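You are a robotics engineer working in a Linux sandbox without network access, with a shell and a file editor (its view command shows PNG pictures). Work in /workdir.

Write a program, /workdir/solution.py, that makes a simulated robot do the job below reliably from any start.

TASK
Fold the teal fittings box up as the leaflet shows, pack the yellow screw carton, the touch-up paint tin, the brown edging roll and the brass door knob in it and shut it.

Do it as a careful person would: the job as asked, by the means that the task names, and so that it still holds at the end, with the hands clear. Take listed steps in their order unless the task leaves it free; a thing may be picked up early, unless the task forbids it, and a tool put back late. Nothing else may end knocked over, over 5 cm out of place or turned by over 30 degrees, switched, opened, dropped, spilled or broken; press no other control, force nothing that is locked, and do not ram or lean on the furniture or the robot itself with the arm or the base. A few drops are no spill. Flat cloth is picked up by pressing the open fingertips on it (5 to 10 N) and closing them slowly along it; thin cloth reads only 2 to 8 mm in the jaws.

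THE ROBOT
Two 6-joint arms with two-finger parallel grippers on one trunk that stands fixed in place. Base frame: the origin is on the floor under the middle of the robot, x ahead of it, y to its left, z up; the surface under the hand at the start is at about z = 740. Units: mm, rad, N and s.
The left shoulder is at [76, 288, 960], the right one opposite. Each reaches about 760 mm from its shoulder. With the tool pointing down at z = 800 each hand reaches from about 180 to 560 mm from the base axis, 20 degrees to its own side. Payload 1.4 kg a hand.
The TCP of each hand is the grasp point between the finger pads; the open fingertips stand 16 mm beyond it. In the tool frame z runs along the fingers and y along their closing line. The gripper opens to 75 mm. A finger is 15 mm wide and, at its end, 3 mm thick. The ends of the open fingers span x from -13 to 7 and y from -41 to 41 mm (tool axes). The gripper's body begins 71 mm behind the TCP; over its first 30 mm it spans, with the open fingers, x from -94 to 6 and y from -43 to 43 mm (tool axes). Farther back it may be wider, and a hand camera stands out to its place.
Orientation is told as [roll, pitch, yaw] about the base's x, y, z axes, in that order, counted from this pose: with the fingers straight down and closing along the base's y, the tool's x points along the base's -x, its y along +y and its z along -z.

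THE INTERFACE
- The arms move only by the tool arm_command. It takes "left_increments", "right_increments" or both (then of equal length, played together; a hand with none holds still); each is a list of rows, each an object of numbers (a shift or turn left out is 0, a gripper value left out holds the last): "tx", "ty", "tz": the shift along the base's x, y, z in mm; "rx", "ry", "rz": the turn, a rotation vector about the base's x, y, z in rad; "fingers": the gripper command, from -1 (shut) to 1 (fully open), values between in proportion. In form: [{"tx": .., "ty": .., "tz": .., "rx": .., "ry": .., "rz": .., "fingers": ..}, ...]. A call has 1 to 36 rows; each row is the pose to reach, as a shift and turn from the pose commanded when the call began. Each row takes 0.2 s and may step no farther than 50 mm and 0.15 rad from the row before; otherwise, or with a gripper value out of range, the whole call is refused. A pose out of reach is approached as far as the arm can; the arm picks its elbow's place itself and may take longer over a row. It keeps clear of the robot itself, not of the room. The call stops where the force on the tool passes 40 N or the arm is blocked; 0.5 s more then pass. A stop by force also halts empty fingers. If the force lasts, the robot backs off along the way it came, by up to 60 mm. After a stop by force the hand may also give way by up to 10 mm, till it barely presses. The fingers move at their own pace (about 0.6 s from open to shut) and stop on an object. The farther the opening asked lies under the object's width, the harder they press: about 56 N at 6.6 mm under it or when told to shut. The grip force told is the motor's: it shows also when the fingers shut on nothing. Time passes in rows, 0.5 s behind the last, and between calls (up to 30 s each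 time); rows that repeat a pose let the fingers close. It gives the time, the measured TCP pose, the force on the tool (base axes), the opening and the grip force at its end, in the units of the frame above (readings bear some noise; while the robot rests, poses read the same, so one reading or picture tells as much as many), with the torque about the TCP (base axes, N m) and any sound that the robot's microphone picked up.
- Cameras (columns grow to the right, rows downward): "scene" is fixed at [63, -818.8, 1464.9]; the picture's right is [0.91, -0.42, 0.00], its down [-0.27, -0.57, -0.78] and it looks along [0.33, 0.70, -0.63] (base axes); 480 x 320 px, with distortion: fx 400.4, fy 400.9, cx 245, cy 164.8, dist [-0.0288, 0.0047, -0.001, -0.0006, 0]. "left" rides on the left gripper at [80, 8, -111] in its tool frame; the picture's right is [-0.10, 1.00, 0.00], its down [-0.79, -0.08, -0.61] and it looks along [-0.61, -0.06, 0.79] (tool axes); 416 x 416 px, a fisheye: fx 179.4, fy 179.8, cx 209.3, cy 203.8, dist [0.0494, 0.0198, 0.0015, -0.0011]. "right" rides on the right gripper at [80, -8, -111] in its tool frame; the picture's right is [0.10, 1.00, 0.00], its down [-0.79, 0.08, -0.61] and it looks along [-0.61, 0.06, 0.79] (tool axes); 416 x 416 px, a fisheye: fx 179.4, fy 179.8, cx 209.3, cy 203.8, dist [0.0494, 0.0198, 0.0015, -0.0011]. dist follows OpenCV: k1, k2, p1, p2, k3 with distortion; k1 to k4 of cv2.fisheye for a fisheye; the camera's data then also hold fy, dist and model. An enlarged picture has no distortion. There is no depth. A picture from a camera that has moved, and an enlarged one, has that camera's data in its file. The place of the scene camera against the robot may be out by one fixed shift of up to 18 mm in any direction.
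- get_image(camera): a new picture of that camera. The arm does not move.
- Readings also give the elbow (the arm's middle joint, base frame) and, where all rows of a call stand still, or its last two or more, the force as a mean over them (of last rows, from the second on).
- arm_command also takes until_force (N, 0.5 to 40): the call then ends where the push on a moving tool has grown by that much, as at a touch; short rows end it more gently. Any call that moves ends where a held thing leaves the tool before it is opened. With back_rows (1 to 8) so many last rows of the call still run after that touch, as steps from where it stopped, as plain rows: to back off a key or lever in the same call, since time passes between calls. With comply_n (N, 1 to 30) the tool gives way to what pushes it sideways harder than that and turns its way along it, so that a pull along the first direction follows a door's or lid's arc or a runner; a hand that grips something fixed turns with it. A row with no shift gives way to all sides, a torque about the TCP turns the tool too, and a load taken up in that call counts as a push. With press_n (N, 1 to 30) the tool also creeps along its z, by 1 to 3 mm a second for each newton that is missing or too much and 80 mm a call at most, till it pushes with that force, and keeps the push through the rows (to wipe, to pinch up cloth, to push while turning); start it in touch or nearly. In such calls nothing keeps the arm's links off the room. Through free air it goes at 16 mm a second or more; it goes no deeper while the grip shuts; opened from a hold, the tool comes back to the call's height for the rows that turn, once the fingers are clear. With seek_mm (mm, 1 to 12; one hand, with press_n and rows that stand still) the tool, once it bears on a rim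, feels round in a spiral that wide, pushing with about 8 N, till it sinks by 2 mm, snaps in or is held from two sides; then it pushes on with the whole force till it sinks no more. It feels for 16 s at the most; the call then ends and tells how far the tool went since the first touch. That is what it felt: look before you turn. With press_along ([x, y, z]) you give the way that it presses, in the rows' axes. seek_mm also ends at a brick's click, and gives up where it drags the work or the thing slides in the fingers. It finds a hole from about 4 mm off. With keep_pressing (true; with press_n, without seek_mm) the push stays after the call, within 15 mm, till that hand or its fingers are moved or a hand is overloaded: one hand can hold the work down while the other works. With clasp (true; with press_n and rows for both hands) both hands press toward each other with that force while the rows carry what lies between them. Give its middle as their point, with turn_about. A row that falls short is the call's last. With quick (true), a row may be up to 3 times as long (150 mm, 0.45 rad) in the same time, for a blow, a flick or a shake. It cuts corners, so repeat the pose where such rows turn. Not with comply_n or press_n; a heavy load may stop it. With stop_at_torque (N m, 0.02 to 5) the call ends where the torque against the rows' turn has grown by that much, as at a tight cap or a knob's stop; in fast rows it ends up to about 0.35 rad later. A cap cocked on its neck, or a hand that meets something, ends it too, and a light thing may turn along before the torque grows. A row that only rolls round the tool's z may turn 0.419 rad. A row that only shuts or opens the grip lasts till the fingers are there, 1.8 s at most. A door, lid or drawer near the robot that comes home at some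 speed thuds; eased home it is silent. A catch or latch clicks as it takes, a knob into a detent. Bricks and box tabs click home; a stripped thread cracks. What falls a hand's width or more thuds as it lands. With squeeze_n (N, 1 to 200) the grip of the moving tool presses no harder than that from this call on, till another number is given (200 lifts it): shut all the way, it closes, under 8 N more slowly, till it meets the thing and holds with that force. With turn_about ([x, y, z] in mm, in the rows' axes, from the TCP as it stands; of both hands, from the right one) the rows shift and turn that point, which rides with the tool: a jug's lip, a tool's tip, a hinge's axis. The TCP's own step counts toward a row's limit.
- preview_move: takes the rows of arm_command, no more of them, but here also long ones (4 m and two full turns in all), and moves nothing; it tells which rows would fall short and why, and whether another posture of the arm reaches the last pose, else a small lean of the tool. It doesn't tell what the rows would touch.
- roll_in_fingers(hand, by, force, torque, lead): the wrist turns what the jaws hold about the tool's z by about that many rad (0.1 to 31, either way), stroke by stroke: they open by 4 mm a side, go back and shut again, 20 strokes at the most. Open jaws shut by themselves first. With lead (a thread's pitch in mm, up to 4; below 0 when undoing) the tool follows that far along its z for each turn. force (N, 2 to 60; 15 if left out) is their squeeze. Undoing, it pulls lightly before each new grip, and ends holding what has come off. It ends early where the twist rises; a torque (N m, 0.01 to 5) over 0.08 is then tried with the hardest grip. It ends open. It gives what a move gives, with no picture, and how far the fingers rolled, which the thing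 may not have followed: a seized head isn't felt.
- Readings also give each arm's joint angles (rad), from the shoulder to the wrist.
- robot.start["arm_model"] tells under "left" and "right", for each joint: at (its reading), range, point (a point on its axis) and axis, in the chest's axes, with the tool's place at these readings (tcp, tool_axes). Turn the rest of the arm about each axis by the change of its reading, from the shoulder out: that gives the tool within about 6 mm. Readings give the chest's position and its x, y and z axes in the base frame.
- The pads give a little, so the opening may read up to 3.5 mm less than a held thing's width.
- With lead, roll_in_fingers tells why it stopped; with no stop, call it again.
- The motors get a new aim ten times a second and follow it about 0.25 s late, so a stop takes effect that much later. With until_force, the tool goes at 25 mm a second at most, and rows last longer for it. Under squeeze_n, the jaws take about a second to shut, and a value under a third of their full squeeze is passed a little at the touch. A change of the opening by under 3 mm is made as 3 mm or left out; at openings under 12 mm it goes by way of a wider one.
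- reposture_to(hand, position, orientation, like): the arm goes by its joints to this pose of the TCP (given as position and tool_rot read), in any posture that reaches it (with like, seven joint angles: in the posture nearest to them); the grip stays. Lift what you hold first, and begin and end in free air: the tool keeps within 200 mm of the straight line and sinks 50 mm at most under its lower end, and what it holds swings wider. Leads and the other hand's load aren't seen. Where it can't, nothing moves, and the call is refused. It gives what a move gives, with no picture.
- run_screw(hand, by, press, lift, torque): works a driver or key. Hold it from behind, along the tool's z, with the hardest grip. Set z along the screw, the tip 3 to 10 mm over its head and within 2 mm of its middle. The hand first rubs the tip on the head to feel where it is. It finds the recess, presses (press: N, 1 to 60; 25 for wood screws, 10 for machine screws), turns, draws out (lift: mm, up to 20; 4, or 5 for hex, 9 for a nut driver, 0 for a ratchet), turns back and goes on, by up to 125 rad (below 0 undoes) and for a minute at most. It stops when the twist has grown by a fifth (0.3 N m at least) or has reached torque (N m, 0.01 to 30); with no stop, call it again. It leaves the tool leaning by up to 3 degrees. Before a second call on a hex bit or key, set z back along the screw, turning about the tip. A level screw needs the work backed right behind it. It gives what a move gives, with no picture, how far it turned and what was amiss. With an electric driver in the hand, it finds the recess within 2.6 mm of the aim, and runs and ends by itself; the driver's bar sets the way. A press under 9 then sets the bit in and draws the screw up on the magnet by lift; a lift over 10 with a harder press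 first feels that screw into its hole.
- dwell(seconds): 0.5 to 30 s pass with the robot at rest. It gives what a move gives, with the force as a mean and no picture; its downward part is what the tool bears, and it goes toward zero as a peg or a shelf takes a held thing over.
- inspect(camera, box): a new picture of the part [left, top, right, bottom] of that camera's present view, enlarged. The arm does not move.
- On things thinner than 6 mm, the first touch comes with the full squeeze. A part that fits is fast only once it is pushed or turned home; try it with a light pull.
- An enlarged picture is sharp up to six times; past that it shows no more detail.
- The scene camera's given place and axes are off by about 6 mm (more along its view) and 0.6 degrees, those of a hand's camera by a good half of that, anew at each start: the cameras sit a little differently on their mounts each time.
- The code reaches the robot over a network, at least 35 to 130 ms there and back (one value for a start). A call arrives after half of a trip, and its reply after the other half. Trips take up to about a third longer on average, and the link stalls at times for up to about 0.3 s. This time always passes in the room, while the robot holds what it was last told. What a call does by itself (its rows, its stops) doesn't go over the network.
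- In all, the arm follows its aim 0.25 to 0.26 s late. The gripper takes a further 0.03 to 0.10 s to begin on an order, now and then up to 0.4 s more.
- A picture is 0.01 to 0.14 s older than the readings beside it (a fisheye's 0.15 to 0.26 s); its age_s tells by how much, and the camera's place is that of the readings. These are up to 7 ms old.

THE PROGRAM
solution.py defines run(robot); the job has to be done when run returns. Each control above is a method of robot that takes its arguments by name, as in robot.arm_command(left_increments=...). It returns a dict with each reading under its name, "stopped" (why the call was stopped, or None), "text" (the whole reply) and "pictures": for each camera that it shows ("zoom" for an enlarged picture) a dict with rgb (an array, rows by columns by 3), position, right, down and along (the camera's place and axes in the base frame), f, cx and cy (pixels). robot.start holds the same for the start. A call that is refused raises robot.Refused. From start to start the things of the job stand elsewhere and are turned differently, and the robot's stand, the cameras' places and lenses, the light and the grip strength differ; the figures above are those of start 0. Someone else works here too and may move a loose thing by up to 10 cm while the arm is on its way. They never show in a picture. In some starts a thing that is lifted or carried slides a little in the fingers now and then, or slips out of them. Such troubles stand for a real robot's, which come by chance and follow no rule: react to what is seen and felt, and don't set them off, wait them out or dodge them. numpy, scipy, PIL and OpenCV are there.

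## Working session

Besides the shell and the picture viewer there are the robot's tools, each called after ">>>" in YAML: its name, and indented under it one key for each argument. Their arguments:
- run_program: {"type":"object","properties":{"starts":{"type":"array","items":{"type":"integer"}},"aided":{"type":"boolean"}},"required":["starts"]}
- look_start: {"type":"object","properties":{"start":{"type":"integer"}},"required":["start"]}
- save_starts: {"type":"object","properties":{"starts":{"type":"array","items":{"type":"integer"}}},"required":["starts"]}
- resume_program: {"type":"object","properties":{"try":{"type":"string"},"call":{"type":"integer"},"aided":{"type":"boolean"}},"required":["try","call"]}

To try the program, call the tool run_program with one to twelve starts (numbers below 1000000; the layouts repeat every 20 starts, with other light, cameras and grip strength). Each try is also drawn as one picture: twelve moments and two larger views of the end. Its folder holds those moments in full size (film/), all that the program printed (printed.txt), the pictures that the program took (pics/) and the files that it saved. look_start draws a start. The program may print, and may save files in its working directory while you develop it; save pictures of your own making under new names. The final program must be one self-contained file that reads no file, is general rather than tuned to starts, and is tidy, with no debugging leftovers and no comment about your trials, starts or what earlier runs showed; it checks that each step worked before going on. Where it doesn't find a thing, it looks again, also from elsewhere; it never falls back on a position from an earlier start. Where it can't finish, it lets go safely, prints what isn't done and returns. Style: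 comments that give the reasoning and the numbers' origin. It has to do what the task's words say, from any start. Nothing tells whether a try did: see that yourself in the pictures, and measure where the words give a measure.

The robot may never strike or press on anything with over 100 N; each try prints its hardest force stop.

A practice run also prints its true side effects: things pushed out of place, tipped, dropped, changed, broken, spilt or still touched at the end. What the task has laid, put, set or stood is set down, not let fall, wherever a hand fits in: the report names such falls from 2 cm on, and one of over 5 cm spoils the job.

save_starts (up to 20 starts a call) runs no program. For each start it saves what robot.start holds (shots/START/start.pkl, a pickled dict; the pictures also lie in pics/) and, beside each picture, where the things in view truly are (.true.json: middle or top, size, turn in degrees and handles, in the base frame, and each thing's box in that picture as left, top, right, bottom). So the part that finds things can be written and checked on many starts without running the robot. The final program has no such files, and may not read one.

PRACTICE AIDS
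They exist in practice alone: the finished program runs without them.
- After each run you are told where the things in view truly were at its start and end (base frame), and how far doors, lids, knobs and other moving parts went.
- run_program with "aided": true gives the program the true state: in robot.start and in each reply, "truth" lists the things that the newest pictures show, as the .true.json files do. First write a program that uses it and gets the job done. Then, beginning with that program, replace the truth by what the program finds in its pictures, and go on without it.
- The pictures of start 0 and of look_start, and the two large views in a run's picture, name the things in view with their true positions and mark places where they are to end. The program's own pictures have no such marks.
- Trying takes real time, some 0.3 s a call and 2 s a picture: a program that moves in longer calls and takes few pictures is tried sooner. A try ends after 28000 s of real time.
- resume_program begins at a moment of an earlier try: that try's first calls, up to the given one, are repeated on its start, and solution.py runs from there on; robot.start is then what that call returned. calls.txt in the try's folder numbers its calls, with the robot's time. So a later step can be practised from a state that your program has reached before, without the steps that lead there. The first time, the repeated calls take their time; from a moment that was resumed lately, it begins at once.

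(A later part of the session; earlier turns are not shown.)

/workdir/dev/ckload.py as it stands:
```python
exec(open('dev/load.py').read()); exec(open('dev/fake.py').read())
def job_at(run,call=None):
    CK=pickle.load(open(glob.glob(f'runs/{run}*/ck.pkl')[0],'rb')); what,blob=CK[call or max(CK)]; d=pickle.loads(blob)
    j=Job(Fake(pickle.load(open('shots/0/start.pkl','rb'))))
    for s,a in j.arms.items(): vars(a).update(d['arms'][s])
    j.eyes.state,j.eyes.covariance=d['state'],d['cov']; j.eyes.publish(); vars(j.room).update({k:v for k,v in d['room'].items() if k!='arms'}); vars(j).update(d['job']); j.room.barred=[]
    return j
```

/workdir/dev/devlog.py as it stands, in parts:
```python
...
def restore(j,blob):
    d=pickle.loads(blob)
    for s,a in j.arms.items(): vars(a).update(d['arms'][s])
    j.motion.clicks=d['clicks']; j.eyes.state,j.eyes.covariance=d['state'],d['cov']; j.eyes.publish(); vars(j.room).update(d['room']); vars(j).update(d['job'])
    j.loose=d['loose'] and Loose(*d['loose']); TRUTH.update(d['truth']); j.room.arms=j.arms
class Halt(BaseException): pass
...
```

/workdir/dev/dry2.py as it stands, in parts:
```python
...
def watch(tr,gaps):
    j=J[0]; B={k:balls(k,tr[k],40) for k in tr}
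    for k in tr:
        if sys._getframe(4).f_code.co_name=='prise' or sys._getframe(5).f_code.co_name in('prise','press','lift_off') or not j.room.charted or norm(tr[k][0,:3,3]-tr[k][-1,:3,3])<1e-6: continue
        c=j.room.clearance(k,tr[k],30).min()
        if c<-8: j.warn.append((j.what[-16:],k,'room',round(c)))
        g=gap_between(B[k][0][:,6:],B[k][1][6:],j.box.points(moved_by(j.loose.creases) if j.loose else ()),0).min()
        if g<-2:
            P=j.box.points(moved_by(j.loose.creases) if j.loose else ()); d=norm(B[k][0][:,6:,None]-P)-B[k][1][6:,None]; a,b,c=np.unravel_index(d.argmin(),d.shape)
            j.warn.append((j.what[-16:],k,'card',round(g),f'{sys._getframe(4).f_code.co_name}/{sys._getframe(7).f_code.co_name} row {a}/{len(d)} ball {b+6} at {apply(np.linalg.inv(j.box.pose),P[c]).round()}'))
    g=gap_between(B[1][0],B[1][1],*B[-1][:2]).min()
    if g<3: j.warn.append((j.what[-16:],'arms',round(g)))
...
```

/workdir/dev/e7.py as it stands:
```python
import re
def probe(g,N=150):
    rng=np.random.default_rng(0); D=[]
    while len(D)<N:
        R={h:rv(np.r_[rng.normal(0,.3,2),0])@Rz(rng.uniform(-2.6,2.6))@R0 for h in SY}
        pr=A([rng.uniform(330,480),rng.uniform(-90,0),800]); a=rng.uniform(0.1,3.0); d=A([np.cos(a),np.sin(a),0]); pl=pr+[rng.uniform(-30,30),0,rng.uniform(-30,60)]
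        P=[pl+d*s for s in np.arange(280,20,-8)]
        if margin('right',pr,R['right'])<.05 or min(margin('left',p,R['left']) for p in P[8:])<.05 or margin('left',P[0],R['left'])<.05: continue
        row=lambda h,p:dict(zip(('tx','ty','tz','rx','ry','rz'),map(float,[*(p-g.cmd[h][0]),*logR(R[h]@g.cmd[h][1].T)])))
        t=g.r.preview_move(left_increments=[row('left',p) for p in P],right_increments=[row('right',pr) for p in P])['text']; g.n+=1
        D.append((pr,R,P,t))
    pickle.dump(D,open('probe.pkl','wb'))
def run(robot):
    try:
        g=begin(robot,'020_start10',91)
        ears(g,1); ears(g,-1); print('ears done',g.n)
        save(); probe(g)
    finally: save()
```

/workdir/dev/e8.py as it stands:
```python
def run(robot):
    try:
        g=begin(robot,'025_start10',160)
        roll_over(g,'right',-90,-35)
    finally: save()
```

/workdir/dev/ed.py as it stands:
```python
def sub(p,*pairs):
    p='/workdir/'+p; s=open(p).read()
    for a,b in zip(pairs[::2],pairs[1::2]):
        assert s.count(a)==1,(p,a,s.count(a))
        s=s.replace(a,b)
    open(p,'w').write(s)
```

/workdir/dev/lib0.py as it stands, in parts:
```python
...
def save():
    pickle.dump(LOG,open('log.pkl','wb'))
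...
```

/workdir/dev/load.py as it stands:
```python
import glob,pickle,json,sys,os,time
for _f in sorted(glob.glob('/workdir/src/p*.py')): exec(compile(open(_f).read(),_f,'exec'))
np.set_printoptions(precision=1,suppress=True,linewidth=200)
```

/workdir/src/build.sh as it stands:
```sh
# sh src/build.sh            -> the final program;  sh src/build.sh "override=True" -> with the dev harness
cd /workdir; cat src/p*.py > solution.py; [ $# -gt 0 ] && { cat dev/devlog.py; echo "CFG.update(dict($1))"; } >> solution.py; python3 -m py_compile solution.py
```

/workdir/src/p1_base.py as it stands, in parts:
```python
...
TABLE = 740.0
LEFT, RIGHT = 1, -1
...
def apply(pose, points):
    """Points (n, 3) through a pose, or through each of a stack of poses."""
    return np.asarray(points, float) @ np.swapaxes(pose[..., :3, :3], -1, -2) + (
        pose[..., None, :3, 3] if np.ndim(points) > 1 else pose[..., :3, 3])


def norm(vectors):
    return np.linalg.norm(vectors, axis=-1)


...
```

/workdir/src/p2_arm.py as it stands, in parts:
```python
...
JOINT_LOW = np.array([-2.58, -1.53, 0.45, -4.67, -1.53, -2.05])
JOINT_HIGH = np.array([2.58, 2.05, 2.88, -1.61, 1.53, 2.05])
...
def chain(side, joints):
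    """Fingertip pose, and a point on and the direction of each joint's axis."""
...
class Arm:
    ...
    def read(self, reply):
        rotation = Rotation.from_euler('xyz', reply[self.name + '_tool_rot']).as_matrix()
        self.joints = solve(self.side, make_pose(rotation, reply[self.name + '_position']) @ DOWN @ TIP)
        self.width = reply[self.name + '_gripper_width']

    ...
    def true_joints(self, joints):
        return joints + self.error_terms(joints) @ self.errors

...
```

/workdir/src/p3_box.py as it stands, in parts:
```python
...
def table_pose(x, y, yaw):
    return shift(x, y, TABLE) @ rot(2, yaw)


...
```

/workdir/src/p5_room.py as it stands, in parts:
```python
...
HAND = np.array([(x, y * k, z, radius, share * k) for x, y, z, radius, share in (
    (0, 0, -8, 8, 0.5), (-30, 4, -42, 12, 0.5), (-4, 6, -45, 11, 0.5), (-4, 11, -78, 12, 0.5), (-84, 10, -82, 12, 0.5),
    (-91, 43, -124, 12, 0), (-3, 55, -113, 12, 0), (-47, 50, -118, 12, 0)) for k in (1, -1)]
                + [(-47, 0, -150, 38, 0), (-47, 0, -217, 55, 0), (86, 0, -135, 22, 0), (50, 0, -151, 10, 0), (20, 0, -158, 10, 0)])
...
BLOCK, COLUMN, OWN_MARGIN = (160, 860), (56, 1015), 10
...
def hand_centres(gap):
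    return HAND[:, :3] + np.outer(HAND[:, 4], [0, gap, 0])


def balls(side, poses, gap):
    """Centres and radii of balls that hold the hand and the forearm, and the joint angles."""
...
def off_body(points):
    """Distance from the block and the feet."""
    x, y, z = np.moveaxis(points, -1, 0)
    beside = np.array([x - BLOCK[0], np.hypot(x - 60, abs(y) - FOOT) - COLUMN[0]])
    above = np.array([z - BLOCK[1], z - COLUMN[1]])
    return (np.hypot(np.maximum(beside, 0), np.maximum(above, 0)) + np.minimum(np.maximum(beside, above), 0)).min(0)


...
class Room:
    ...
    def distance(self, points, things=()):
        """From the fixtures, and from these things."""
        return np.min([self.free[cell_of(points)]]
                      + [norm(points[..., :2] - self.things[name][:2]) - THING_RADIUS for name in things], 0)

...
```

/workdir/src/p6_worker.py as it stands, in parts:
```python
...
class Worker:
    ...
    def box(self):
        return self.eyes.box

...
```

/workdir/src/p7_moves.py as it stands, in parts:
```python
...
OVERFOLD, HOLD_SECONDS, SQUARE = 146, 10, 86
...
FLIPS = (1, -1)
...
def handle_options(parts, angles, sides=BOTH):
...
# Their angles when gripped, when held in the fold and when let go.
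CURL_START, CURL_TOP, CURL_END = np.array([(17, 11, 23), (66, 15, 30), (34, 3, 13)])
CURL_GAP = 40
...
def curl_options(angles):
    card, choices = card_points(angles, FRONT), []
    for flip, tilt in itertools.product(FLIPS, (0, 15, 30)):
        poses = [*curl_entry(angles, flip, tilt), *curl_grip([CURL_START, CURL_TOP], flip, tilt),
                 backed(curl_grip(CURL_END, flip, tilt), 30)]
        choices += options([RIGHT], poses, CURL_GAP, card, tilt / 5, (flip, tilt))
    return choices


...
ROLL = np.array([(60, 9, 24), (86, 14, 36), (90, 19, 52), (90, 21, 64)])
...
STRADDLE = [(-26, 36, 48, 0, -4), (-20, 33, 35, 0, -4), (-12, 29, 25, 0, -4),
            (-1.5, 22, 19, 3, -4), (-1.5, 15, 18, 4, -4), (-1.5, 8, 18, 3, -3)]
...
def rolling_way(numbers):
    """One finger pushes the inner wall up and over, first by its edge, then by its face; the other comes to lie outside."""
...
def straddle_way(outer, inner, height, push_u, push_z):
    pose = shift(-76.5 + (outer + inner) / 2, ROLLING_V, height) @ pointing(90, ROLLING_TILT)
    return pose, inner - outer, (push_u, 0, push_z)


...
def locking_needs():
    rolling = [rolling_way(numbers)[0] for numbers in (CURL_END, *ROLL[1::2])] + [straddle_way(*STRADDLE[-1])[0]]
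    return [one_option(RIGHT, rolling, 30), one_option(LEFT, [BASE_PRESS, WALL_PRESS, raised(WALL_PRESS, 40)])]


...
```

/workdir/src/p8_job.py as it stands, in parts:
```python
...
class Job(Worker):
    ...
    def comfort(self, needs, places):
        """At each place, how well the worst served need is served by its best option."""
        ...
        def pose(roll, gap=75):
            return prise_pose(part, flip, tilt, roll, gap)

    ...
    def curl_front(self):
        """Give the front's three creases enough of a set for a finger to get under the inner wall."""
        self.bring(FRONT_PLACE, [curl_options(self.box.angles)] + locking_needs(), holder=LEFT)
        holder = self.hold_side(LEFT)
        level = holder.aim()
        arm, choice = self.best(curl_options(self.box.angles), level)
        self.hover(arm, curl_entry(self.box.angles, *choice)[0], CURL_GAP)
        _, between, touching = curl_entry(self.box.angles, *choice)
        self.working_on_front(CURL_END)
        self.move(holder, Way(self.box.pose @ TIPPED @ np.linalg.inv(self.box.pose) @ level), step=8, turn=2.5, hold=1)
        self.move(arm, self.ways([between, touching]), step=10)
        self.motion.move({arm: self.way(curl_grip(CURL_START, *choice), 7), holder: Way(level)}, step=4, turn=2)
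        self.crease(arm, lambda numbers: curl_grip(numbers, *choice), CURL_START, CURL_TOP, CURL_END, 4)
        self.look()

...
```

```bash
cd /workdir && cat > dev/why.py <<'E'
def why(j,side,pose,gap):
    centres,radii,joints=balls(side,pose,gap); z=centres[...,2]; joints=joints-j.arms[side].errors[:6]
    M=dict(jl=150*(np.minimum(joints-JOINT_LOW,JOINT_HIGH-joints)-0.05),reach=130*(1-np.cos(joints[...,2:3]-0.24))/0.7-6,
      own=off_body(apply(chain(side,joints)[0],hand_centres(gap)))-HAND[:,3]-OWN_MARGIN,table=np.r_[[99]*6,2*(z-radii-TABLE)[6:]],
      fix=np.maximum(j.room.distance(centres),z-TABLE-280)-radii-8)
    k=min(M,key=lambda k:M[k].min()); return f'{k}{M[k].argmin()}:{M[k].min():.0f}'
def whys(j,o,place): return f'free{o.free:.0f} '+' '.join(why(j,o.side,table_pose(*place)@p,o.gap) for p in o.poses)
E
cat > dev/v6.py <<'E'
exec(open('dev/ckload.py').read()); exec(open('dev/why.py').read())
j=job_at('043',431); A=j.box.angles; print(j.box.place,{k:round(v) for k,v in A.items()},j.room.things)
for place in [(430,30,38),(460,30,20),(490,30,8),(460,-30,38)]:
    print(place)
    for o in curl_options(A): print('  ',o.choice,whys(j,o,place))
    for n in locking_needs(): print('  ',whys(j,n[0],place))
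    print('  hold',j.comfort([handle_options(['left side'],A,[LEFT])],[place]))
E
python dev/v6.py
```

```text
[361.3  27.4  -1.4] {'front wall': 2, 'wall top': -4, 'inner wall': 3, 'back wall': 1, 'lid': -1, 'flap': -2, 'left side': 75, 'left front ear': 85, 'left back ear': 88, 'left wing': 0, 'right side': 77, 'right front ear': 85, 'right back ear': 87, 'right wing': 0} {'screw carton': array([340., 399.,  20.]), 'paint tin': array([442., 421.,   0.]), 'edging roll': array([ 520., -400.,    0.]), 'door knob': array([ 344., -400.,    0.])}
(430, 30, 38)
   (1, 0) free20 own10:-9 own10:-10 own10:-2 own10:0 jl3:-21 own10:1
   (1, 15) free20 jl2:-6 own10:1 own10:10 own10:12 jl3:-21 jl2:11
   (1, 30) free20 jl2:3 jl2:15 jl2:22 jl2:24 jl3:-27 jl2:23
   (-1, 0) free20 jl2:-3 own18:6 jl2:17 jl2:19 jl3:-19 jl2:13
   (-1, 15) free20 jl2:-4 own18:-4 own18:5 own18:7 jl3:-24 own18:9
   (-1, 30) free20 own18:-24 own18:-1 own18:8 own18:10 jl3:-34 own18:-8
   free20 jl5:40 jl5:43 jl5:44 jl5:44
   free20 table0:99 own18:58 own18:74
  hold [19.4]
(460, 30, 20)
   (1, 0) free20 own14:-13 own10:0 own10:11 own10:13 jl3:-63 own10:7
   (1, 15) free20 own14:-6 own10:0 own10:10 own10:13 jl3:-20 own10:19
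   (1, 30) free20 jl2:1 own10:7 own10:18 own10:21 jl3:5 jl2:15
   (-1, 0) free20 own13:-1 jl5:8 jl5:11 jl5:11 jl3:-22 jl5:9
   (-1, 15) free20 jl5:-38 jl5:-25 jl5:-21 jl5:-21 jl3:-64 jl5:-29
   (-1, 30) free20 jl5:-89 jl5:-73 jl5:-67 jl5:-66 jl3:-90 jl5:-80
   free20 jl2:69 jl5:97 jl3:88 jl5:97
   free20 reach0:86 table0:99 table0:99
  hold [19.4]
(490, 30, 8)
   (1, 0) free20 own10:6 own17:22 own17:35 own17:36 jl2:-84 own10:35
   (1, 15) free20 own14:7 own10:25 own10:35 own10:38 jl3:-45 own10:35
   (1, 30) free20 own14:11 own10:23 own10:34 own10:37 jl3:22 jl2:35
   (-1, 0) free20 jl5:-48 jl5:-36 jl5:-32 jl5:-31 jl3:-34 jl5:-36
   (-1, 15) free20 jl5:-89 jl5:-74 jl5:-69 jl5:-68 jl3:-79 jl5:-77
   (-1, 30) free20 jl5:-137 jl5:-122 jl5:-117 jl5:-115 jl2:-115 jl5:-127
   free20 own14:81 table0:99 jl3:97 table0:99
   free20 reach0:7 table0:99 table0:99
  hold [19.4]
(460, -30, 38)
   (1, 0) free20 jl2:-12 jl2:1 jl2:8 jl2:9 jl3:-8 jl2:4
   (1, 15) free20 jl2:-4 jl2:7 jl2:14 jl2:15 jl3:-20 jl2:13
   (1, 30) free20 jl5:-25 jl5:-12 jl5:-8 jl5:-7 jl3:-37 jl5:-22
   (-1, 0) free20 jl2:5 jl2:16 jl2:22 jl2:23 jl3:-14 jl2:19
   (-1, 15) free20 jl2:-11 jl2:1 jl2:8 jl2:10 jl3:-8 jl2:4
   (-1, 30) free20 jl2:-12 jl2:1 jl2:8 jl2:10 jl3:-6 jl2:7
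   free20 jl5:3 jl5:17 jl5:19 jl5:19
   free20 table0:99 own18:86 own18:99
  hold [19.4]
```

```bash
cd /workdir && python - <<'E'
exec(open('dev/ed.py').read())
sub('src/p7_moves.py',"np.array([(17, 11, 23), (66, 15, 30), (34, 3, 13)])","np.array([(17, 11, 23), (60, 11, 25), (31, 2, 10)])")
sub('src/p7_moves.py',"for flip, tilt in itertools.product(FLIPS, (0, 15, 30)):\n        poses = [*curl_entry","for flip, tilt in itertools.product(FLIPS, (0, 10, 20, 30)):\n        poses = [*curl_entry")
sub('src/p8_job.py',"CURL_START, CURL_TOP, CURL_END, 4)","CURL_START, CURL_TOP, CURL_END, HOLD_SECONDS)")
E
nproc; for s in 0 2 8 12; do (python dev/dry2.py $s > /tmp/d$s.txt 2>&1 &) ; done; sleep 100; for s in 0 2 8 12; do grep -v "^{" /tmp/d$s.txt | cut -c1-700; done
```

```text
2
start0 calls 327 pics 164 t 681 cpu 87 left side up[380, 30, 0] left front e[415, 0, 13] right front [400, 60, -13] locking the [460, 30, 38] left wing in[260, -120, 38] right wing i[260, 0, 38] packing the [385, -10, 45]
   low [(10, 'aising the back wall', (1, -30))]
   warn
     ('g the front wall', 1, 'card', -7, 'send/press row 3/7 ball 6 at [56. 99. 33.]')
start2 calls 335 pics 168 t 714 cpu 95 right side u[380, 60, 8] right front [400, 90, -6] locking the [445, 60, 38] left wing in[290, -120, 45] right wing i[275, -120, 45] right wing i[260, -60, 15] flap in[290, -120, 45] raising the [385, -10, 45]
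   low [(8, 'he left front ear in', (-1, np.float64(100.0), 30)), (11, 'the left back ear in', (1, np.float64(90.0), 15)), (10, 'cking the front wall', (1, 30)), (11, 'ng the right wing in', (-1, 8)), (11, 'ng the right wing in', (-1, 8)), (8, 'ng the right wing in', (-1, 38, 16)), (6, 'ng the right wing in', (-1, 38, 16))]
   warn
     ('ding the flap in', 1, 'card', -10, 'send/prise row 2/6 ball 6 at [264.  64.   2.]')
     ('ding the flap in', 1, 'card', -2, 'send/prise row 0/14 ball 7 at [152.  80.   2.]')
     ('ding the flap in', 1, 'card', -5, 'send/prise row 0/14 ball 7 at [168.  64.   2.]')
     ('ding the flap in', 1, 'card', -5, 'send/prise row 0/5 ball 7 at [184.  64.   2.]')
     ('ding the flap in', 1, 'card', -6, 'send/prise row 3/8 ball 7 at [216.  64.   2.]')
     ('ding the flap in', 1, 'card', -9, 'send/prise row 2/7 ball 6 at [264.  64.   2.]')
start8 calls 307 pics 153 t 647 cpu 75 left front e[415, 0, 20] right front [385, 90, -6] locking the [460, 30, 38] left wing in[290, -120, 45] raising the [385, -10, 45]
   low []
   warn
     ('g the front wall', 1, 'card', -7, 'send/press row 3/7 ball 6 at [56. 99. 33.]')
     ('he right wing in', -1, 'card', -8, 'send/prise row 0/6 ball 18 at [ 55. -97.  50.]')
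     ('he right wing in', -1, 'card', -8, 'send/prise row 0/7 ball 18 at [ 55. -97.  50.]')
     ('he right wing in', -1, 'card', -8, 'send/prise row 2/8 ball 18 at [ 55. -97.  50.]')
start12 calls 312 pics 152 t 655 cpu 83 left side up[380, 0, 0] locking the [460, 30, 38] left wing in[350, -120, 45] shutting the[385, -10, 45]
   low [(9, 'the left back ear in', (1, np.float64(90.0), np.float64(0.0))), (9, 'he right back ear in', (-1, np.float64(90.0), np.float64(0.0))), (11, 'ng the right wing in', (-1, 22)), (11, 'ng the right wing in', (-1, 22)), (4, 'ng the right wing in', (-1, 44, 0)), (6, 'ng the right wing in', (-1, 38, 16)), (9, 'folding the flap in', (1, 32, -16))]
   warn
     ('ding the flap in', 1, 'card', -10, 'send/prise row 3/5 ball 7 at [184.  80.   2.]')
     ('ding the flap in', 1, 'card', -2, 'send/prise row 2/8 ball 7 at [232.  80.   2.]')
     ('ding the flap in', 1, 'card', -3, 'send/prise row 0/13 ball 13 at [164.  95.  37.]')
     ('ding the flap in', 1, 'card', -6, 'send/prise row 5/6 ball 7 at [200.  80.   2.]')
     ('ding the flap in', 1, 'card', -6, 'send/prise row 5/7 ball 7 at [200.  80.   2.]')
     ('ding the flap in', 1, 'card', -9, 'send/prise row 0/14 ball 7 at [184.  80.   2.]')
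```

```bash
cd /workdir && sed -i "s/TRUTH.update(d\['truth'\]); j.room.arms=j.arms/TRUTH.update(d['truth']); j.room.arms=j.arms; j.room.barred=[]/" dev/devlog.py && sed -i "s/if sys._getframe(4).f_code.co_name=='prise' or sys._getframe(5).f_code.co_name in('prise','press','lift_off')/if any(sys._getframe(i).f_code.co_name in('prise','press','lift_off') for i in range(4,8))/" dev/dry2.py && sh src/build.sh "override=True,resume=('043',431),stop='left wing',troubles=1,verbose=True" && ls runs | tail -4
```

```text
040_start0
041_start0
042_start0
043_start0
```

>>> resume_program:
  try: "043_start0"
  call: 431
  aided: true

```text
start 0: the program ran to its end; ended at 942 s after 49 calls; force stops 1, the hardest at 40 N; side effects: spares inner is still touched; picture: runs/044_start0/film.png
truly, at the start (base frame, mm): teal fittings box middle [331.0, -7.0, 741.0], turned -71.0 degrees; yellow screw carton middle [284.0, 270.0, 752.0], turned -108.0 degrees; teal fittings box inside top [332.0, -6.0, 743.0], turned -71.0 degrees; touch-up paint tin middle [196.0, 156.0, 755.0], turned -155.0 degrees; brown edging roll middle [515.0, -183.0, 751.0], turned -89.0 degrees; brass door knob middle [278.0, -347.0, 753.0], turned 77.0 degrees; teal fittings box left side middle [292.0, 108.0, 741.0], turned to 0.0 degrees (shut 90.0, open 0.0); teal fittings box left back ear middle [387.0, 140.0, 741.0], turned to 0.0 degrees (shut 90.0, open 0.0); teal fittings box back wall middle [426.0, 26.0, 741.0], turned to -0.0 degrees (shut 90.0, open 0.0); teal fittings box left front ear middle [195.0, 75.0, 741.0], turned to -0.0 degrees (shut 90.0, open 0.0); teal fittings box right front ear middle [272.0, -153.0, 741.0], turned to -0.0 degrees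 (shut 90.0, open 0.0); teal fittings box front wall middle [235.0, -39.0, 741.0], turned to -0.0 degrees (shut 90.0, open 0.0); teal fittings box right side middle [369.0, -121.0, 741.0], turned to 0.0 degrees (shut 90.0, open 0.0); teal fittings box wall top middle [209.0, -47.0, 741.0], turned to -0.0 degrees (shut 90.0, open 0.0); teal fittings box left lid wing middle [484.0, 162.0, 741.0], turned to 0.0 degrees (shut 90.0, open 0.0); teal fittings box lid middle [517.0, 56.0, 741.0], turned to 0.0 degrees (shut 90.0, open 0.0)
truly, at the end (base frame, mm): teal fittings box middle [456.0, 28.0, 741.0], turned -52.0 degrees; yellow screw carton middle [338.0, 396.0, 752.0], turned -161.0 degrees; teal fittings box inside top [457.0, 29.0, 743.0], turned -52.0 degrees; touch-up paint tin middle [444.0, 416.0, 755.0], turned -136.0 degrees; brown edging roll middle [506.0, -402.0, 751.0], turned -101.0 degrees; brass door knob middle [332.0, -401.0, 753.0], turned 58.0 degrees; teal fittings box right front ear middle [442.0, -73.0, 770.0], turned to 91.0 degrees (shut 90.0, open 0.0); teal fittings box left back ear middle [471.0, 131.0, 768.0], turned to 86.4 degrees (shut 90.0, open 0.0); teal fittings box inner wall middle [414.0, -4.0, 804.0], turned to 46.8 degrees (shut 90.0, open 0.0); teal fittings box wall top middle [396.0, -18.0, 793.0], turned to 22.3 degrees (shut 90.0, open 0.0); teal fittings box back wall middle [536.0, 90.0, 742.0], turned to 0.1 degrees (shut 90.0, open 0.0); teal fittings box left side middle [395.0, 106.0, 766.0], turned to 84.1 degrees (shut 90.0, open 0.0); teal fittings box front wall middle [395.0, -19.0, 766.0], turned to 89.4 degrees (shut 90.0, open 0.0); teal fittings box right side middle [517.0, -51.0, 765.0], turned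 to 80.9 degrees (shut 90.0, open 0.0); teal fittings box right back ear middle [560.0, 15.0, 769.0], turned to 86.4 degrees (shut 90.0, open 0.0); teal fittings box left front ear middle [355.0, 39.0, 768.0], turned to 90.0 degrees (shut 90.0, open 0.0)
truly, parts that move: teal fittings box left side turns from 90 (shut) to 0 (open) degrees: 0 at the start, 0 to 143.4 on the way, 84.1 at the end; teal fittings box left back ear turns from 90 (shut) to 0 (open) degrees: 0 at the start, -16.5 to 145.8 on the way, 86.4 at the end; teal fittings box back wall turns from 90 (shut) to 0 (open) degrees: -0 at the start, -1 to 4.7 on the way, 0.1 at the end; teal fittings box left front ear turns from 90 (shut) to 0 (open) degrees: -0 at the start, -16.1 to 144.2 on the way, 90 at the end; teal fittings box right front ear turns from 90 (shut) to 0 (open) degrees: -0 at the start, -0.9 to 144.2 on the way, 91 at the end; teal fittings box front wall turns from 90 (shut) to 0 (open) degrees: -0 at the start, -0 to 91.6 on the way, 89.4 at the end; teal fittings box right side turns from 90 (shut) to 0 (open) degrees: 0 at the start, 0 to 84.4 on the way, 80.9 at the end; teal fittings box wall top turns from 90 (shut) to 0 (open) degrees: -0 at the start, -0 to 26.9 on the way, 22.3 at the end
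440 see look<bring<curl_front OK 438,7 at 460,30,38 by -0,0,-0 err 8,4,2 ls 84/90.0*
453 see look<curl_front<form_front OK 453,29 at 466,35,39 by 6,6,1 err 8,4,1 fw 8/16.5 wt 24/12.2* iw 17/15.4
480 !! lock_front<form_front<stepped ['stopped in row 13 (left hand): the force on the tool passed its limit at 40 N (the readings are from after the stop); the commande']
480 TROUBLE locking the front wall stopped in row 13 (left hand): the force on the tool passed its limit at 40 N (the readings are from after the stop); the commanded pose is now the measured one
halted
calls 480 real 227 sim 941.8 {'arm_c': '33,160', 'get_i': '11,17', 'inspe': '3,3', 'dwell': '2,44'} truth fw89.4 wt22.3 iw46.8 bw0.1 lid-0.1 flap0.0 ls84.1 lfe90.0 lbe86.4 lw1.0 rs80.9 rfe91.1 rbe86.4 rw0.9
```

```bash
cd /workdir && cut -c1-230 runs/044_start0/full.txt
```

```text
431 -- locking the front wall None
432 travel<travel<rest r -40,-459,120 lag -1,1,1 F 2,-3,-0 w74.8 
433 travel<travel<hover l -10,97,64 lag -1,0,-1 F 0,1,2 w39.9 
434 see hover<take_hold<bring OK 123,0 at 360,27,-1 by -1,-1,-0 err 8,2,1
435 take_hold<bring<curl_front l 0,97,27 lag -4,-0,-2 F -2,-0,3 w39.9 
436 grip_card<take_hold<bring l 0,97,27 lag -3,1,-2 F -1,-0,3 w2.1 
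437 bring<curl_front<form_front l 38,80,27 lag -2,-1,-1 F -3,3,1 w2.1 
440 see look<bring<curl_front OK 438,7 at 460,30,38 by -0,0,-0 err 8,4,2 ls 84/90.0*
441 travel<travel<hover r -187,-20,67 lag -2,1,-1 F 0,-0,3 w39.9 
442 see hover<curl_front<form_front OK 185,1 at 460,30,38 by -0,-0,0 err 8,4,1
443 curl_front<form_front<stepped l 5,96,39 lag 1,-1,-1 F -3,4,0 w2.1 fw0.4 wt-0.0 iw0.0
444 curl_front<form_front<stepped r -147,-20,38 lag -1,1,2 F -2,0,-3 w40.0 fw0.3 wt-0.0 iw0.0
445 curl_front<form_front<stepped l 0,96,26 lag 3,1,0 F 3,-3,-2 w2.1 fw13.0 wt8.7 iw9.0
445 curl_front<form_front<stepped r -145,-20,39 lag -9,1,-7 F -1,-0,1 w7.5 fw13.0 wt8.7 iw9.0
446 grip_card<crease<curl_front r -145,-20,39 lag -2,1,-2 F -2,1,3 w2.1 fw6.4 wt19.6 iw24.0
447 crease<curl_front<form_front r -100,-20,75 lag -6,2,1 F -10,2,2 w2.1 fw38.5 wt26.1 iw31.5
449 crease<curl_front<form_front r -142,-20,48 lag -6,3,-5 F -1,-1,5 w1.9 fw16.5 wt12.3 iw15.4
450 let_go<crease<curl_front r -180,-50,83 lag -1,2,2 F 4,1,-5 w74.8 fw16.5 wt12.2 iw15.4
453 see look<curl_front<form_front OK 453,29 at 466,35,39 by 6,6,1 err 8,4,1 fw 8/16.5 wt 24/12.2* iw 17/15.4
453 -- locking the front wall 878.7
454 travel<travel<hover r -171,-20,100 lag -2,2,1 F 0,-0,-2 w39.8 
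455 see hover<curl_front<form_front OK 164,8 at 466,36,39 by 0,0,-0 err 8,5,1
456 curl_front<form_front<stepped l -1,96,39 lag 1,-0,-1 F -2,3,0 w2.1 fw16.5 wt12.2 iw15.4
457 curl_front<form_front<stepped r -124,-20,80 lag -2,2,-1 F -2,-1,0 w39.8 fw17.5 wt12.2 iw15.4
458 curl_front<form_front<stepped l -6,96,25 lag 0,0,-1 F 1,-3,-1 w2.1 fw19.7 wt12.5 iw15.6
458 curl_front<form_front<stepped r -145,-20,39 lag -2,1,-1 F 0,-1,2 w6.1 fw19.7 wt12.5 iw15.6
459 grip_card<crease<curl_front r -145,-20,39 lag -2,1,-1 F 0,1,2 w2.1 fw19.2 wt13.3 iw17.3
460 crease<curl_front<form_front r -100,-20,75 lag -11,0,-3 F -7,1,-2 w2.1 fw51.1 wt21.1 iw25.3
462 crease<curl_front<form_front r -142,-20,48 lag -5,1,-5 F 2,0,3 w2.1 fw25.2 wt8.3 iw10.2
463 let_go<crease<curl_front r -180,-50,83 lag -0,2,2 F 1,1,0 w74.8 fw25.2 wt8.9 iw11.6
466 see look<curl_front<form_front OK 475,30 at 463,31,39 by -4,-4,-0 err 8,3,2 fw 21/25.2 wt 15/8.9 iw 14/11.6
466 -- locking the front wall 908.4
467 travel<travel<rest r -407,-265,120 lag -1,2,-1 F 1,3,1 w74.8 
468 let_go<travel<hover l -17,97,84 lag -0,-0,-1 F 1,0,-3 w74.8 
469 travel<travel<hover l 35,25,28 lag -1,0,-1 F 1,-2,1 w0.0 
470 see hover<press<lock_front OK 128,1 at 463,32,39 by -0,1,-0 err 9,5,2
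471 press<lock_front<form_front l 35,25,11 lag -2,1,-0 F -0,-0,2 w0.0 
472 settle<press<lock_front l 35,25,11 lag -1,1,-2 F -3,4,2 w0.0 
473 settle<press<lock_front l 35,25,10 lag 2,-2,3 F 3,-4,-1 w0.0 
474 settle<press<lock_front l 36,26,10 lag 1,1,-2 F 4,-7,-2 w0.0 
475 press<lock_front<form_front l 35,25,3 lag -1,4,-3 F -1,4,21 w0.0 
476 travel<travel<hover r -182,-70,70 lag -1,1,-1 F -1,-0,2 w0.0 
477 see hover<lock_front<form_front OK 168,0 at 464,33,39 by 1,0,-0 err 9,6,2
478 lock_front<form_front<stepped r -169,-56,34 lag -2,2,-0 F -3,0,3 w0.0 
479 lock_front<form_front<stepped r -74,-65,61 lag -15,3,8 F 2,-0,7 w59.2 fw91.6 wt26.9 iw32.1
480 lock_front<form_front<stepped r -73,-64,18 lag 3,5,47 F 1,-0,4 w9.2 fw89.4 wt22.3 iw46.8
480 !! lock_front<form_front<stepped ['stopped in row 13 (left hand): the force on the tool passed its limit at 40 N (the readings are from after the stop); the commande']
480 TROUBLE locking the front wall stopped in row 13 (left hand): the force on the tool passed its limit at 40 N (the readings are from after the stop); the commanded pose is now the measured one
```

View /workdir/runs/044_start0/film.png

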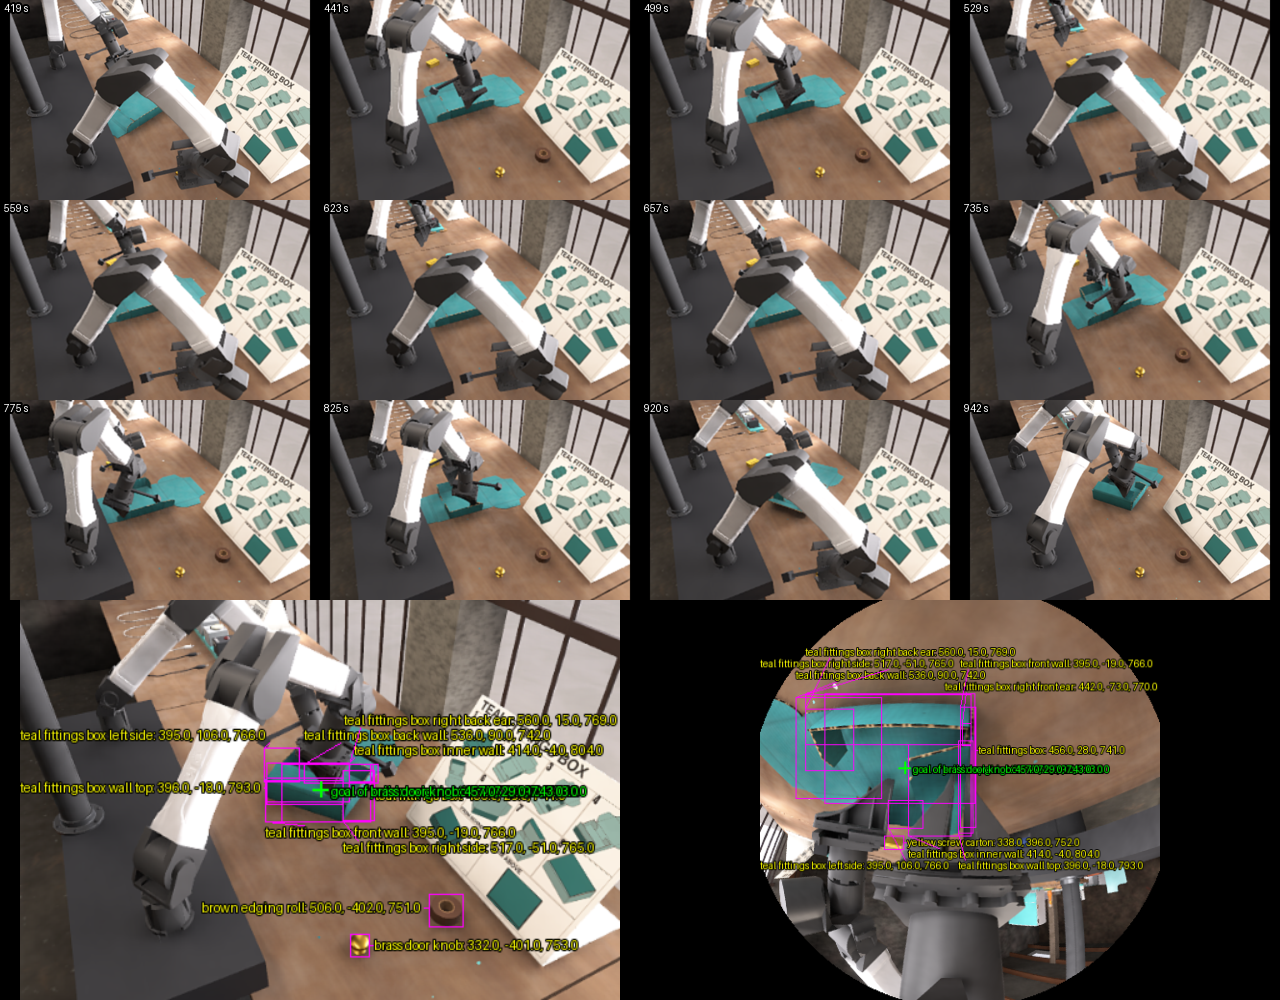

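```bash
cd /workdir && ls runs/044_start0 runs/044_start0/film runs/044_start0/pics | tail -42; grep -n "def roll_over" -A32 dev/model.py; grep -n "def raise_front" -A28 dev/model.py
```

```text
00_419s.png
01_441s.png
02_499s.png
03_529s.png
04_559s.png
05_623s.png
06_657s.png
07_735s.png
08_775s.png
09_825s.png
10_920s.png
11_942s.png

runs/044_start0/pics:
489_left.json
489_left.png
493_left.json
493_left.png
494_right.json
494_right.png
495_zoom.json
495_zoom.png
497_right.json
497_right.png
507_left.json
507_left.png
508_right.json
508_right.png
509_zoom.json
509_zoom.png
511_right.json
511_right.png
520_left.json
520_left.png
521_right.json
521_right.png
522_zoom.json
522_zoom.png
527_left.json
527_left.png
534_right.json
534_right.png
97:def roll_over(g,h,psi=-90,v=0,tv=0):
98-    b=g.b
99-    def at(tau,out=0):
100-        an=dict(zip(('fw','wt','iw'),[np.interp(tau,CURL.sum(1),c) for c in CURL.T])); R,t=frame(b,'iw',an)
101-        tu=np.interp(tau,[60,170],[20,0]); Rt=lean(b,psi,tu,tv); y=Rt[:,1]*np.sign(Rt[:,1]@b.d(1,0,0))
102-        edge=t+R@[-178.7,v,1.5]; n=R[:,2]
103-        tip=edge+16*(Rt[:,2] if tau<100 else R[:,0])-(4*y if tau<100 else 3.5*n)-out*b.d(1,0,0)
104-        tip[2]=max(tip[2],745.5)
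105-        x=b.inv(tip)[0]+76.5; w=0 if tau<=150 else min(np.interp(tau,[150,175],[1,62]),x+np.interp(tau,[180,215,270],[22,1.5,0]))
106-        F=n*np.interp(tau,[16,170,270],[0.8,3.5,4.5])+b.d(1,0,0)*np.interp(tau,[190,215,270],[0,4,6])
107-        return Way(tip-y*w/2,Rt,w,F if not out else ZERO)
108-    s=at(52,18)
109-    g.move({h:travel(g,h,Way(s.p+UP*40,s.R,0),800)+[s]},step=20,rstep=0.12); g.settle(h,1.5); sh(g,h,'beside')
110-    t0=52
111-    g.move({h:[at(t) for t in np.linspace(52,175,17)]},step=10); sh(g,h,175); R=at(175).R
112-    def straddle(xo,xi,z,Fu,Fz,w=None): return Way(b.p(-76.5+(xo+xi)/2,v,z),R,xi-xo if w is None else w,b.d(Fu,0,Fz))
113-    g.move({h:[straddle(*P) for P in((-22,36,48,0,-4),(-18,33,35,0,-4),(-12,29,25,0,-4),(-1.5,22,19,3,-4),(-1.5,15,18,4,-4),(-1.5,8,18,3,-3))]},step=5); sh(g,h,'in')
114-    g.move({h:straddle(-1.5,8,19,0,-2,0)},hold=4,squeeze_n=14); sh(g,h,'pinched')
115-def carry(g,h,at,to):
116-    b=g.b
117-    g.move({h:[at(85,b=Box(*(b.o+(to.o-b.o)*k)[:2],b.a+(to.a-b.a)*k)) for k in np.linspace(0,1,8)[1:]]},step=14,rstep=0.06); g.settle(h)
118-    if hasattr(type(g.r),'put'): g.r.put(to)
119-    look(g); print(boxpose(g.last))
120-def raise_front(g,to,v=-20):
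121-    at=grip_side(g,'left',1,10); g.b=truebox(g.last); carry(g,'left',at,to); b=g.b; h='right'
122-    up=to.pitched(9,76.5); g.move({'left':at(85,b=up)},step=8,rstep=0.04); sh(g,'left','pitched'); look(g)
123-    print([(t['name'][18:],b.inv(A(t['centre']))) for t in g.last['truth'] if t['name'].endswith('inner wall')])
124-    fs=[lambda t,w=None,back=0,flip=flip:face(b,'iw',dict(fw=t,wt=t,iw=t),-158,v,0,flip,w,back) for flip in(1,-1)]
125-    f=fs[0]; edge=b.pitched(9,76.5).p(-178.7,v,1.5); R=f(17).R; z=R[:,2]
126-    g.move({h:travel(g,h,Way(edge-25*z,R,44),815)},step=30,rstep=0.12); g.settle(h,1.5)
127-    g.move({h:[Way(edge+20*z,R),Way(edge+20*z,R,0)]},step=10,hold=3); sh(g,h,'gripped')
128-    g.move({h:f(17),'left':at(85,b=to)},step=6,rstep=0.04); sh(g,h,'level')
129-    g.move({h:[f(t) for t in np.linspace(17,37,8)]}); g.call('dwell',seconds=5); sh(g,h,'held')
120:def raise_front(g,to,v=-20):
121-    at=grip_side(g,'left',1,10); g.b=truebox(g.last); carry(g,'left',at,to); b=g.b; h='right'
122-    up=to.pitched(9,76.5); g.move({'left':at(85,b=up)},step=8,rstep=0.04); sh(g,'left','pitched'); look(g)
123-    print([(t['name'][18:],b.inv(A(t['centre']))) for t in g.last['truth'] if t['name'].endswith('inner wall')])
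124-    fs=[lambda t,w=None,back=0,flip=flip:face(b,'iw',dict(fw=t,wt=t,iw=t),-158,v,0,flip,w,back) for flip in(1,-1)]
125-    f=fs[0]; edge=b.pitched(9,76.5).p(-178.7,v,1.5); R=f(17).R; z=R[:,2]
126-    g.move({h:travel(g,h,Way(edge-25*z,R,44),815)},step=30,rstep=0.12); g.settle(h,1.5)
127-    g.move({h:[Way(edge+20*z,R),Way(edge+20*z,R,0)]},step=10,hold=3); sh(g,h,'gripped')
128-    g.move({h:f(17),'left':at(85,b=to)},step=6,rstep=0.04); sh(g,h,'level')
129-    g.move({h:[f(t) for t in np.linspace(17,37,8)]}); g.call('dwell',seconds=5); sh(g,h,'held')
130-    g.move({h:[f(t) for t in np.linspace(37,16,8)]+[f(16,24),f(16),f(16,None,45)]},step=15); sh(g,h,'free')
131-    g.move({'left':[at(85,24,b=to),at(85,b=to),at(85,None,55,b=to)]},step=15); look(g); print(boxpose(g.last))
132-def lid_panel(g,h,key,u,v,e,L,lt,ft,top=146):
133-    fr=lambda b:(b.p(u,v,0),b.d(*e))
134-    for k in range(7):
135-        a=ang(g,key)
136-        if a>=82: break
137-        if a<14: pinch_lift(g,h,*fr(g.b),L,(17,) if a<3 else (12,24),tilt=lt,sq=13)
138-        elif a<35:
139-            lt+=15; r,t=take_panel(g,h,*fr(g.b),L,a,lt); turn_panel(g,h,*fr(g.b),r,t,95,lt); turn_panel(g,h,*fr(g.b),r,95,55,lt); let_go(g,h)
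140-        else:
141-            r,t=take_panel(g,h,*fr(g.b),L,a,ft)
142-            turn_panel(g,h,*fr(g.b),r,t,top,ft); g.call('dwell',seconds=10); sh(g,h,'held')
143-            turn_panel(g,h,*fr(g.b),r,top,88,ft); let_go(g,h)
144-def away(g,h):
145-    m=1 if h=='left' else -1
146-    g.move({h:travel(g,h,Way([270,500*m,850],Rz(0.6*m)@R0))},step=35,rstep=0.12)
147-def raise_back(g,h,key,lidto=-20):
148-    m=1 if key=='llw' else -1; a=ang(g,key); b=g.b; best=[]
```

```bash
cd /workdir && python - <<'E'
from PIL import Image
a=[Image.open('runs/044_start0/film/11_942s.png'),Image.open('runs/044_start0/pics/534_right.png'),Image.open('runs/044_start0/pics/527_left.png')]
print([i.size for i in a])
c=a[0].crop((int(a[0].width*.3),int(a[0].height*.05),int(a[0].width*.75),int(a[0].height*.6))); c=c.resize((int(c.width*640/c.height),640),Image.LANCZOS)
W=Image.new('RGB',(c.width+640,640)); W.paste(c,(0,0)); W.paste(a[1].resize((640,640)),(c.width,0)); W.save('/tmp/a.png')
E
cat > dev/v7.py <<'E'
exec(open('dev/ckload.py').read())
JL=pickle.load(open('runs/044_start0/jl.pkl','rb')); j=job_at('044')
L=[x for x in JL if x[0]==475][0]; l=chain(1,j.arms[1].true_joints(L[4]))[0]
inv=np.linalg.inv(j.box.pose)
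for x in JL:
    if x[0]>=478:
        r=chain(-1,j.arms[-1].true_joints(x[4]))[0]; a,ra,_=balls(1,l,0); b,rb,_=balls(-1,r,40)
        d=norm(a[:,None]-b)-ra[:,None]-rb; i,k=np.unravel_index(d.argmin(),d.shape); print(x[0],d.min().round(),i,k,apply(inv,a[i]).round(),apply(inv,b[k]).round(),((x[4]-x[5])*1000).round())
for w in [rolling_way(n) for n in ROLL]+[straddle_way(*n) for n in STRADDLE]:
    b,rb,_=balls(-1,j.box.pose@w[0],w[1]); d=norm(a[:,None]-b)-ra[:,None]-rb; i,k=np.unravel_index(d.argmin(),d.shape); print(w[0][:3,3].round(),round(w[1]),d.min().round(),i,k)
E
python dev/v7.py; grep -n "roll_over\|press" dev/e7.py dev/e8.py | head -20
```

```text
[(640, 400), (416, 416), (416, 416)]
478 161.0 18 9 [-32. 122. 112.] [-179.   -2.  143.] [  1. -10.  25. -25.   4.   1.]
479 75.0 13 9 [ 21.  30. 125.] [-52. -11. 176.] [  1. -36.  34.  38.   1.  -7.]
480 63.0 13 9 [ 21.  30. 125.] [-39. -10. 173.] [  6. -84. -44. 101.  15. -23.]
[-105.  -66.   69.] 0 133.0 13 9
[-63. -66.  76.] 0 89.0 13 9
[-61. -66.  69.] 29 67.0 13 9
[-73. -66.  62.] 59 59.0 13 9
[-72. -66.  48.] 62 50.0 13 9
[-70. -66.  35.] 53 49.0 13 9
[-68. -66.  25.] 41 50.0 13 9
[-66. -66.  19.] 24 56.0 13 9
[-70. -66.  18.] 16 58.0 13 11
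[-73. -66.  18.] 10 60.0 13 11
dev/e8.py:4:        roll_over(g,'right',-90,-35)
```

View /tmp/a.png

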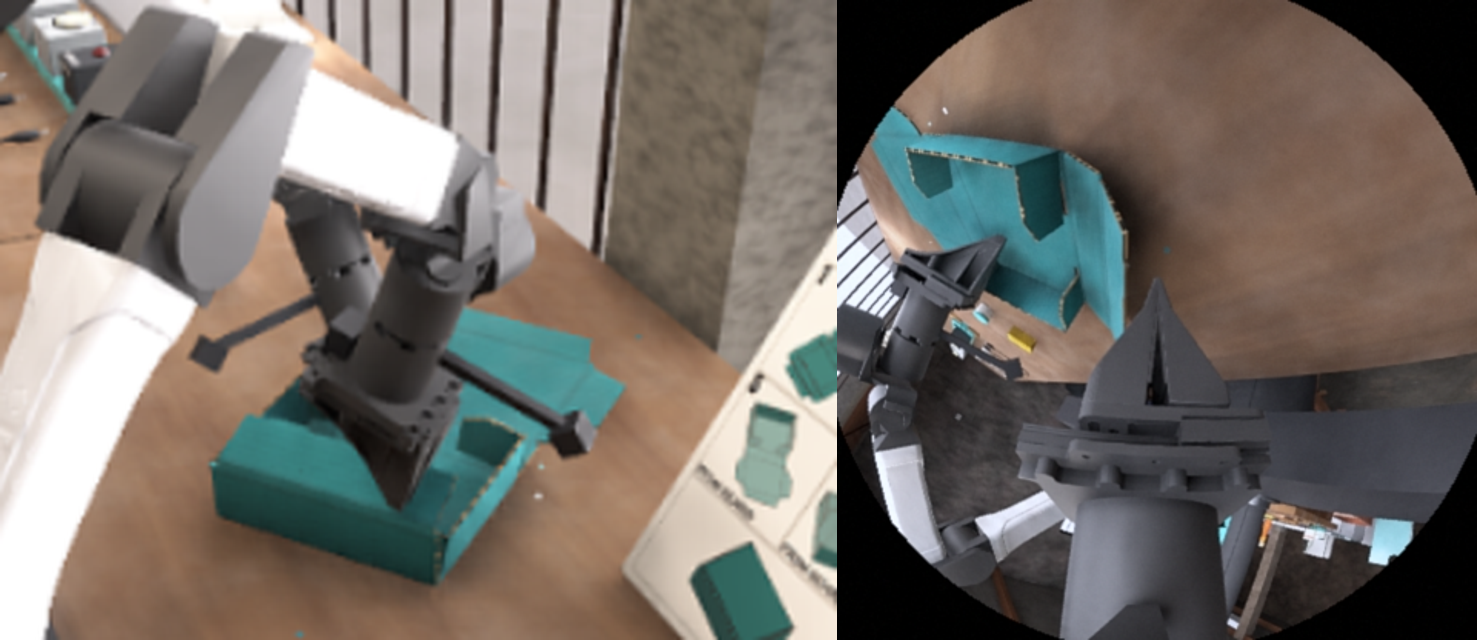

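```bash
cd /workdir && tail -3 runs/044_start0/calls.txt | cut -c1-600; ls runs/044_start0; grep -h "stopped in" runs/*/printed.txt | cut -c1-260 | sort | uniq -c | sort -rn | head; cat runs/029*/printed.txt | cut -c1-220 | tail -32
```

```text
478 933.4 s arm_command
479 938.6 s arm_command
480 941.8 s arm_command
calls.txt
ck.pkl
film
film.png
full.txt
jl.pkl
pics
printed.txt
solution.py
tracks.pkl
      1 locking the front wall: stopped in row 10 (right hand): the held thing left the tool; the commanded pose is now the measured one
      1 folding the left side up: stopped in row 4 (left hand): the force on the tool passed its limit at 40 N (the readings are from after the stop); the commanded pose is now the measured one
      1 480 TROUBLE locking the front wall stopped in row 13 (left hand): the force on the tool passed its limit at 40 N (the readings are from after the stop); the commanded pose is now the measured one
      1 480 !! lock_front<form_front<stepped ['stopped in row 13 (left hand): the force on the tool passed its limit at 40 N (the readings are from after the stop); the commande']
      1 454 !! crease<curl_front<form_front ['stopped in row 10 (right hand): the held thing left the tool; the commanded pose is now the measured one']
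      1 188 !! prise<raise_panel<stepped ['stopped in row 4 (left hand): the force on the tool passed its limit at 40 N (the readings are from after the stop); the commanded']
      1    !! ['stops so far: 1, the hardest at 40 N', 'stopped in row 1 (left hand): the force on the tool passed its limit at 40 N (the readings are from after the stop); the commanded pose is now the measured one']
      1    !! 178 ['stopped in row 1 (right hand): the held thing left the tool; the commanded pose is now the measured one']
      1    !! 177 ['stopped in row 2 (right hand): the held thing left the tool; the commanded pose is now the measured one']
      1    !! 172 ['stopped in row 4 (right hand): the held thing left the tool; the commanded pose is now the measured one']
164 press l [35. 25.  3.] [34.  27.3 -0.5] F [ -0.1   1.5 -13.1] w0 lbe84 iw29 ls85 wt8 rbe86 fw16 lfe86 rs85 rfe86
pressed 164
166 beside r [-174.4  -60.4   39.4] [-174.2  -61.3   39.1] F [ 1.2  0.1 -1.5] w0 lbe84 ls85 iw29 wt8 rfe86 rbe86 fw16 lfe86 rs85
167 175 r [-70.9 -66.   62.1] [-68.  -65.7  64.1] F [ 0.  -0.  -3.3] w55 rfe91 lbe84 iw59 wt20 ls85 fw91 rs85 rbe86 lfe91
168 in r [-73.3 -66.   18. ] [-69.8 -66.5  25.2] F [ 3.5  0.1 -5.3] w15 rfe90 lbe84 wt38 iw125 fw90 rs87 ls87 rbe86 lfe90
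169 pinched r [-73.2 -66.   19. ] [-71.8 -66.3  25.4] F [ 0.5  0.  -3.1] w13 rfe90 lbe84 wt44 iw123 fw90 rs87 ls87 rbe86 lfe90
above 174
175 3 l [-71.5  70.   53. ] [-72.2  75.8  55.6] F [ 0.  -2.7 -6.6] w0 rfe90 lfe90 wt52 iw122 fw90 rs88 ls88 rbe86 lbe84 rlw1
176 8 l [-71.5  70.   53. ] [-72.2  76.1  54.6] F [ -0.1  -2.2 -10.6] w0 rfe90 lfe90 wt56 iw121 fw90 rs88 ls88 rbe86 lbe84 rlw1
177 13 l [-71.5  70.   53. ] [-73.4  76.6  53.3] F [  0.2  -1.6 -14.6] w0 rfe90 lfe90 wt59 iw120 fw90 rs88 ls88 rbe86 lbe84 rlw1
178 18 l [-71.5  70.   53. ] [-73.5  77.   52.3] F [  0.1  -1.4 -19.4] w0 rfe90 lfe90 wt61 iw118 fw90 rs88 ls88 rbe86 lbe84 rlw1
179 23 l [-71.5  70.   53. ] [-74.7  81.3  46.8] F [  0.1   0.1 -20.8] w0 rfe90 lfe90 wt65 iw115 fw90 rs88 ls88 rbe86 lbe84 llw1
180 28 l [-71.5  70.   53. ] [-75.2  82.1  44.8] F [  0.2   1.  -24.4] w0 rfe90 lfe90 wt76 iw104 fw90 rs89 ls89 rbe86 lbe84 bw-1 llw1
   !! 183 ['heard: click, click']
183 opened r [-73.2 -66.   89. ] [-70.7 -67.9  89.5] F [-0.3  0.3  0. ] w30 lfe90 rfe90 ls89 wt87 iw93 fw90 rs89 lbe84 rbe86
184 free l [-74.7  82.   83.8] [-74.2  82.6  84.6] F [-0.3  0.  -0.1] w0 lfe90 rfe90 wt86 ls89 rs89 iw93 fw89 lbe84 rbe86
```

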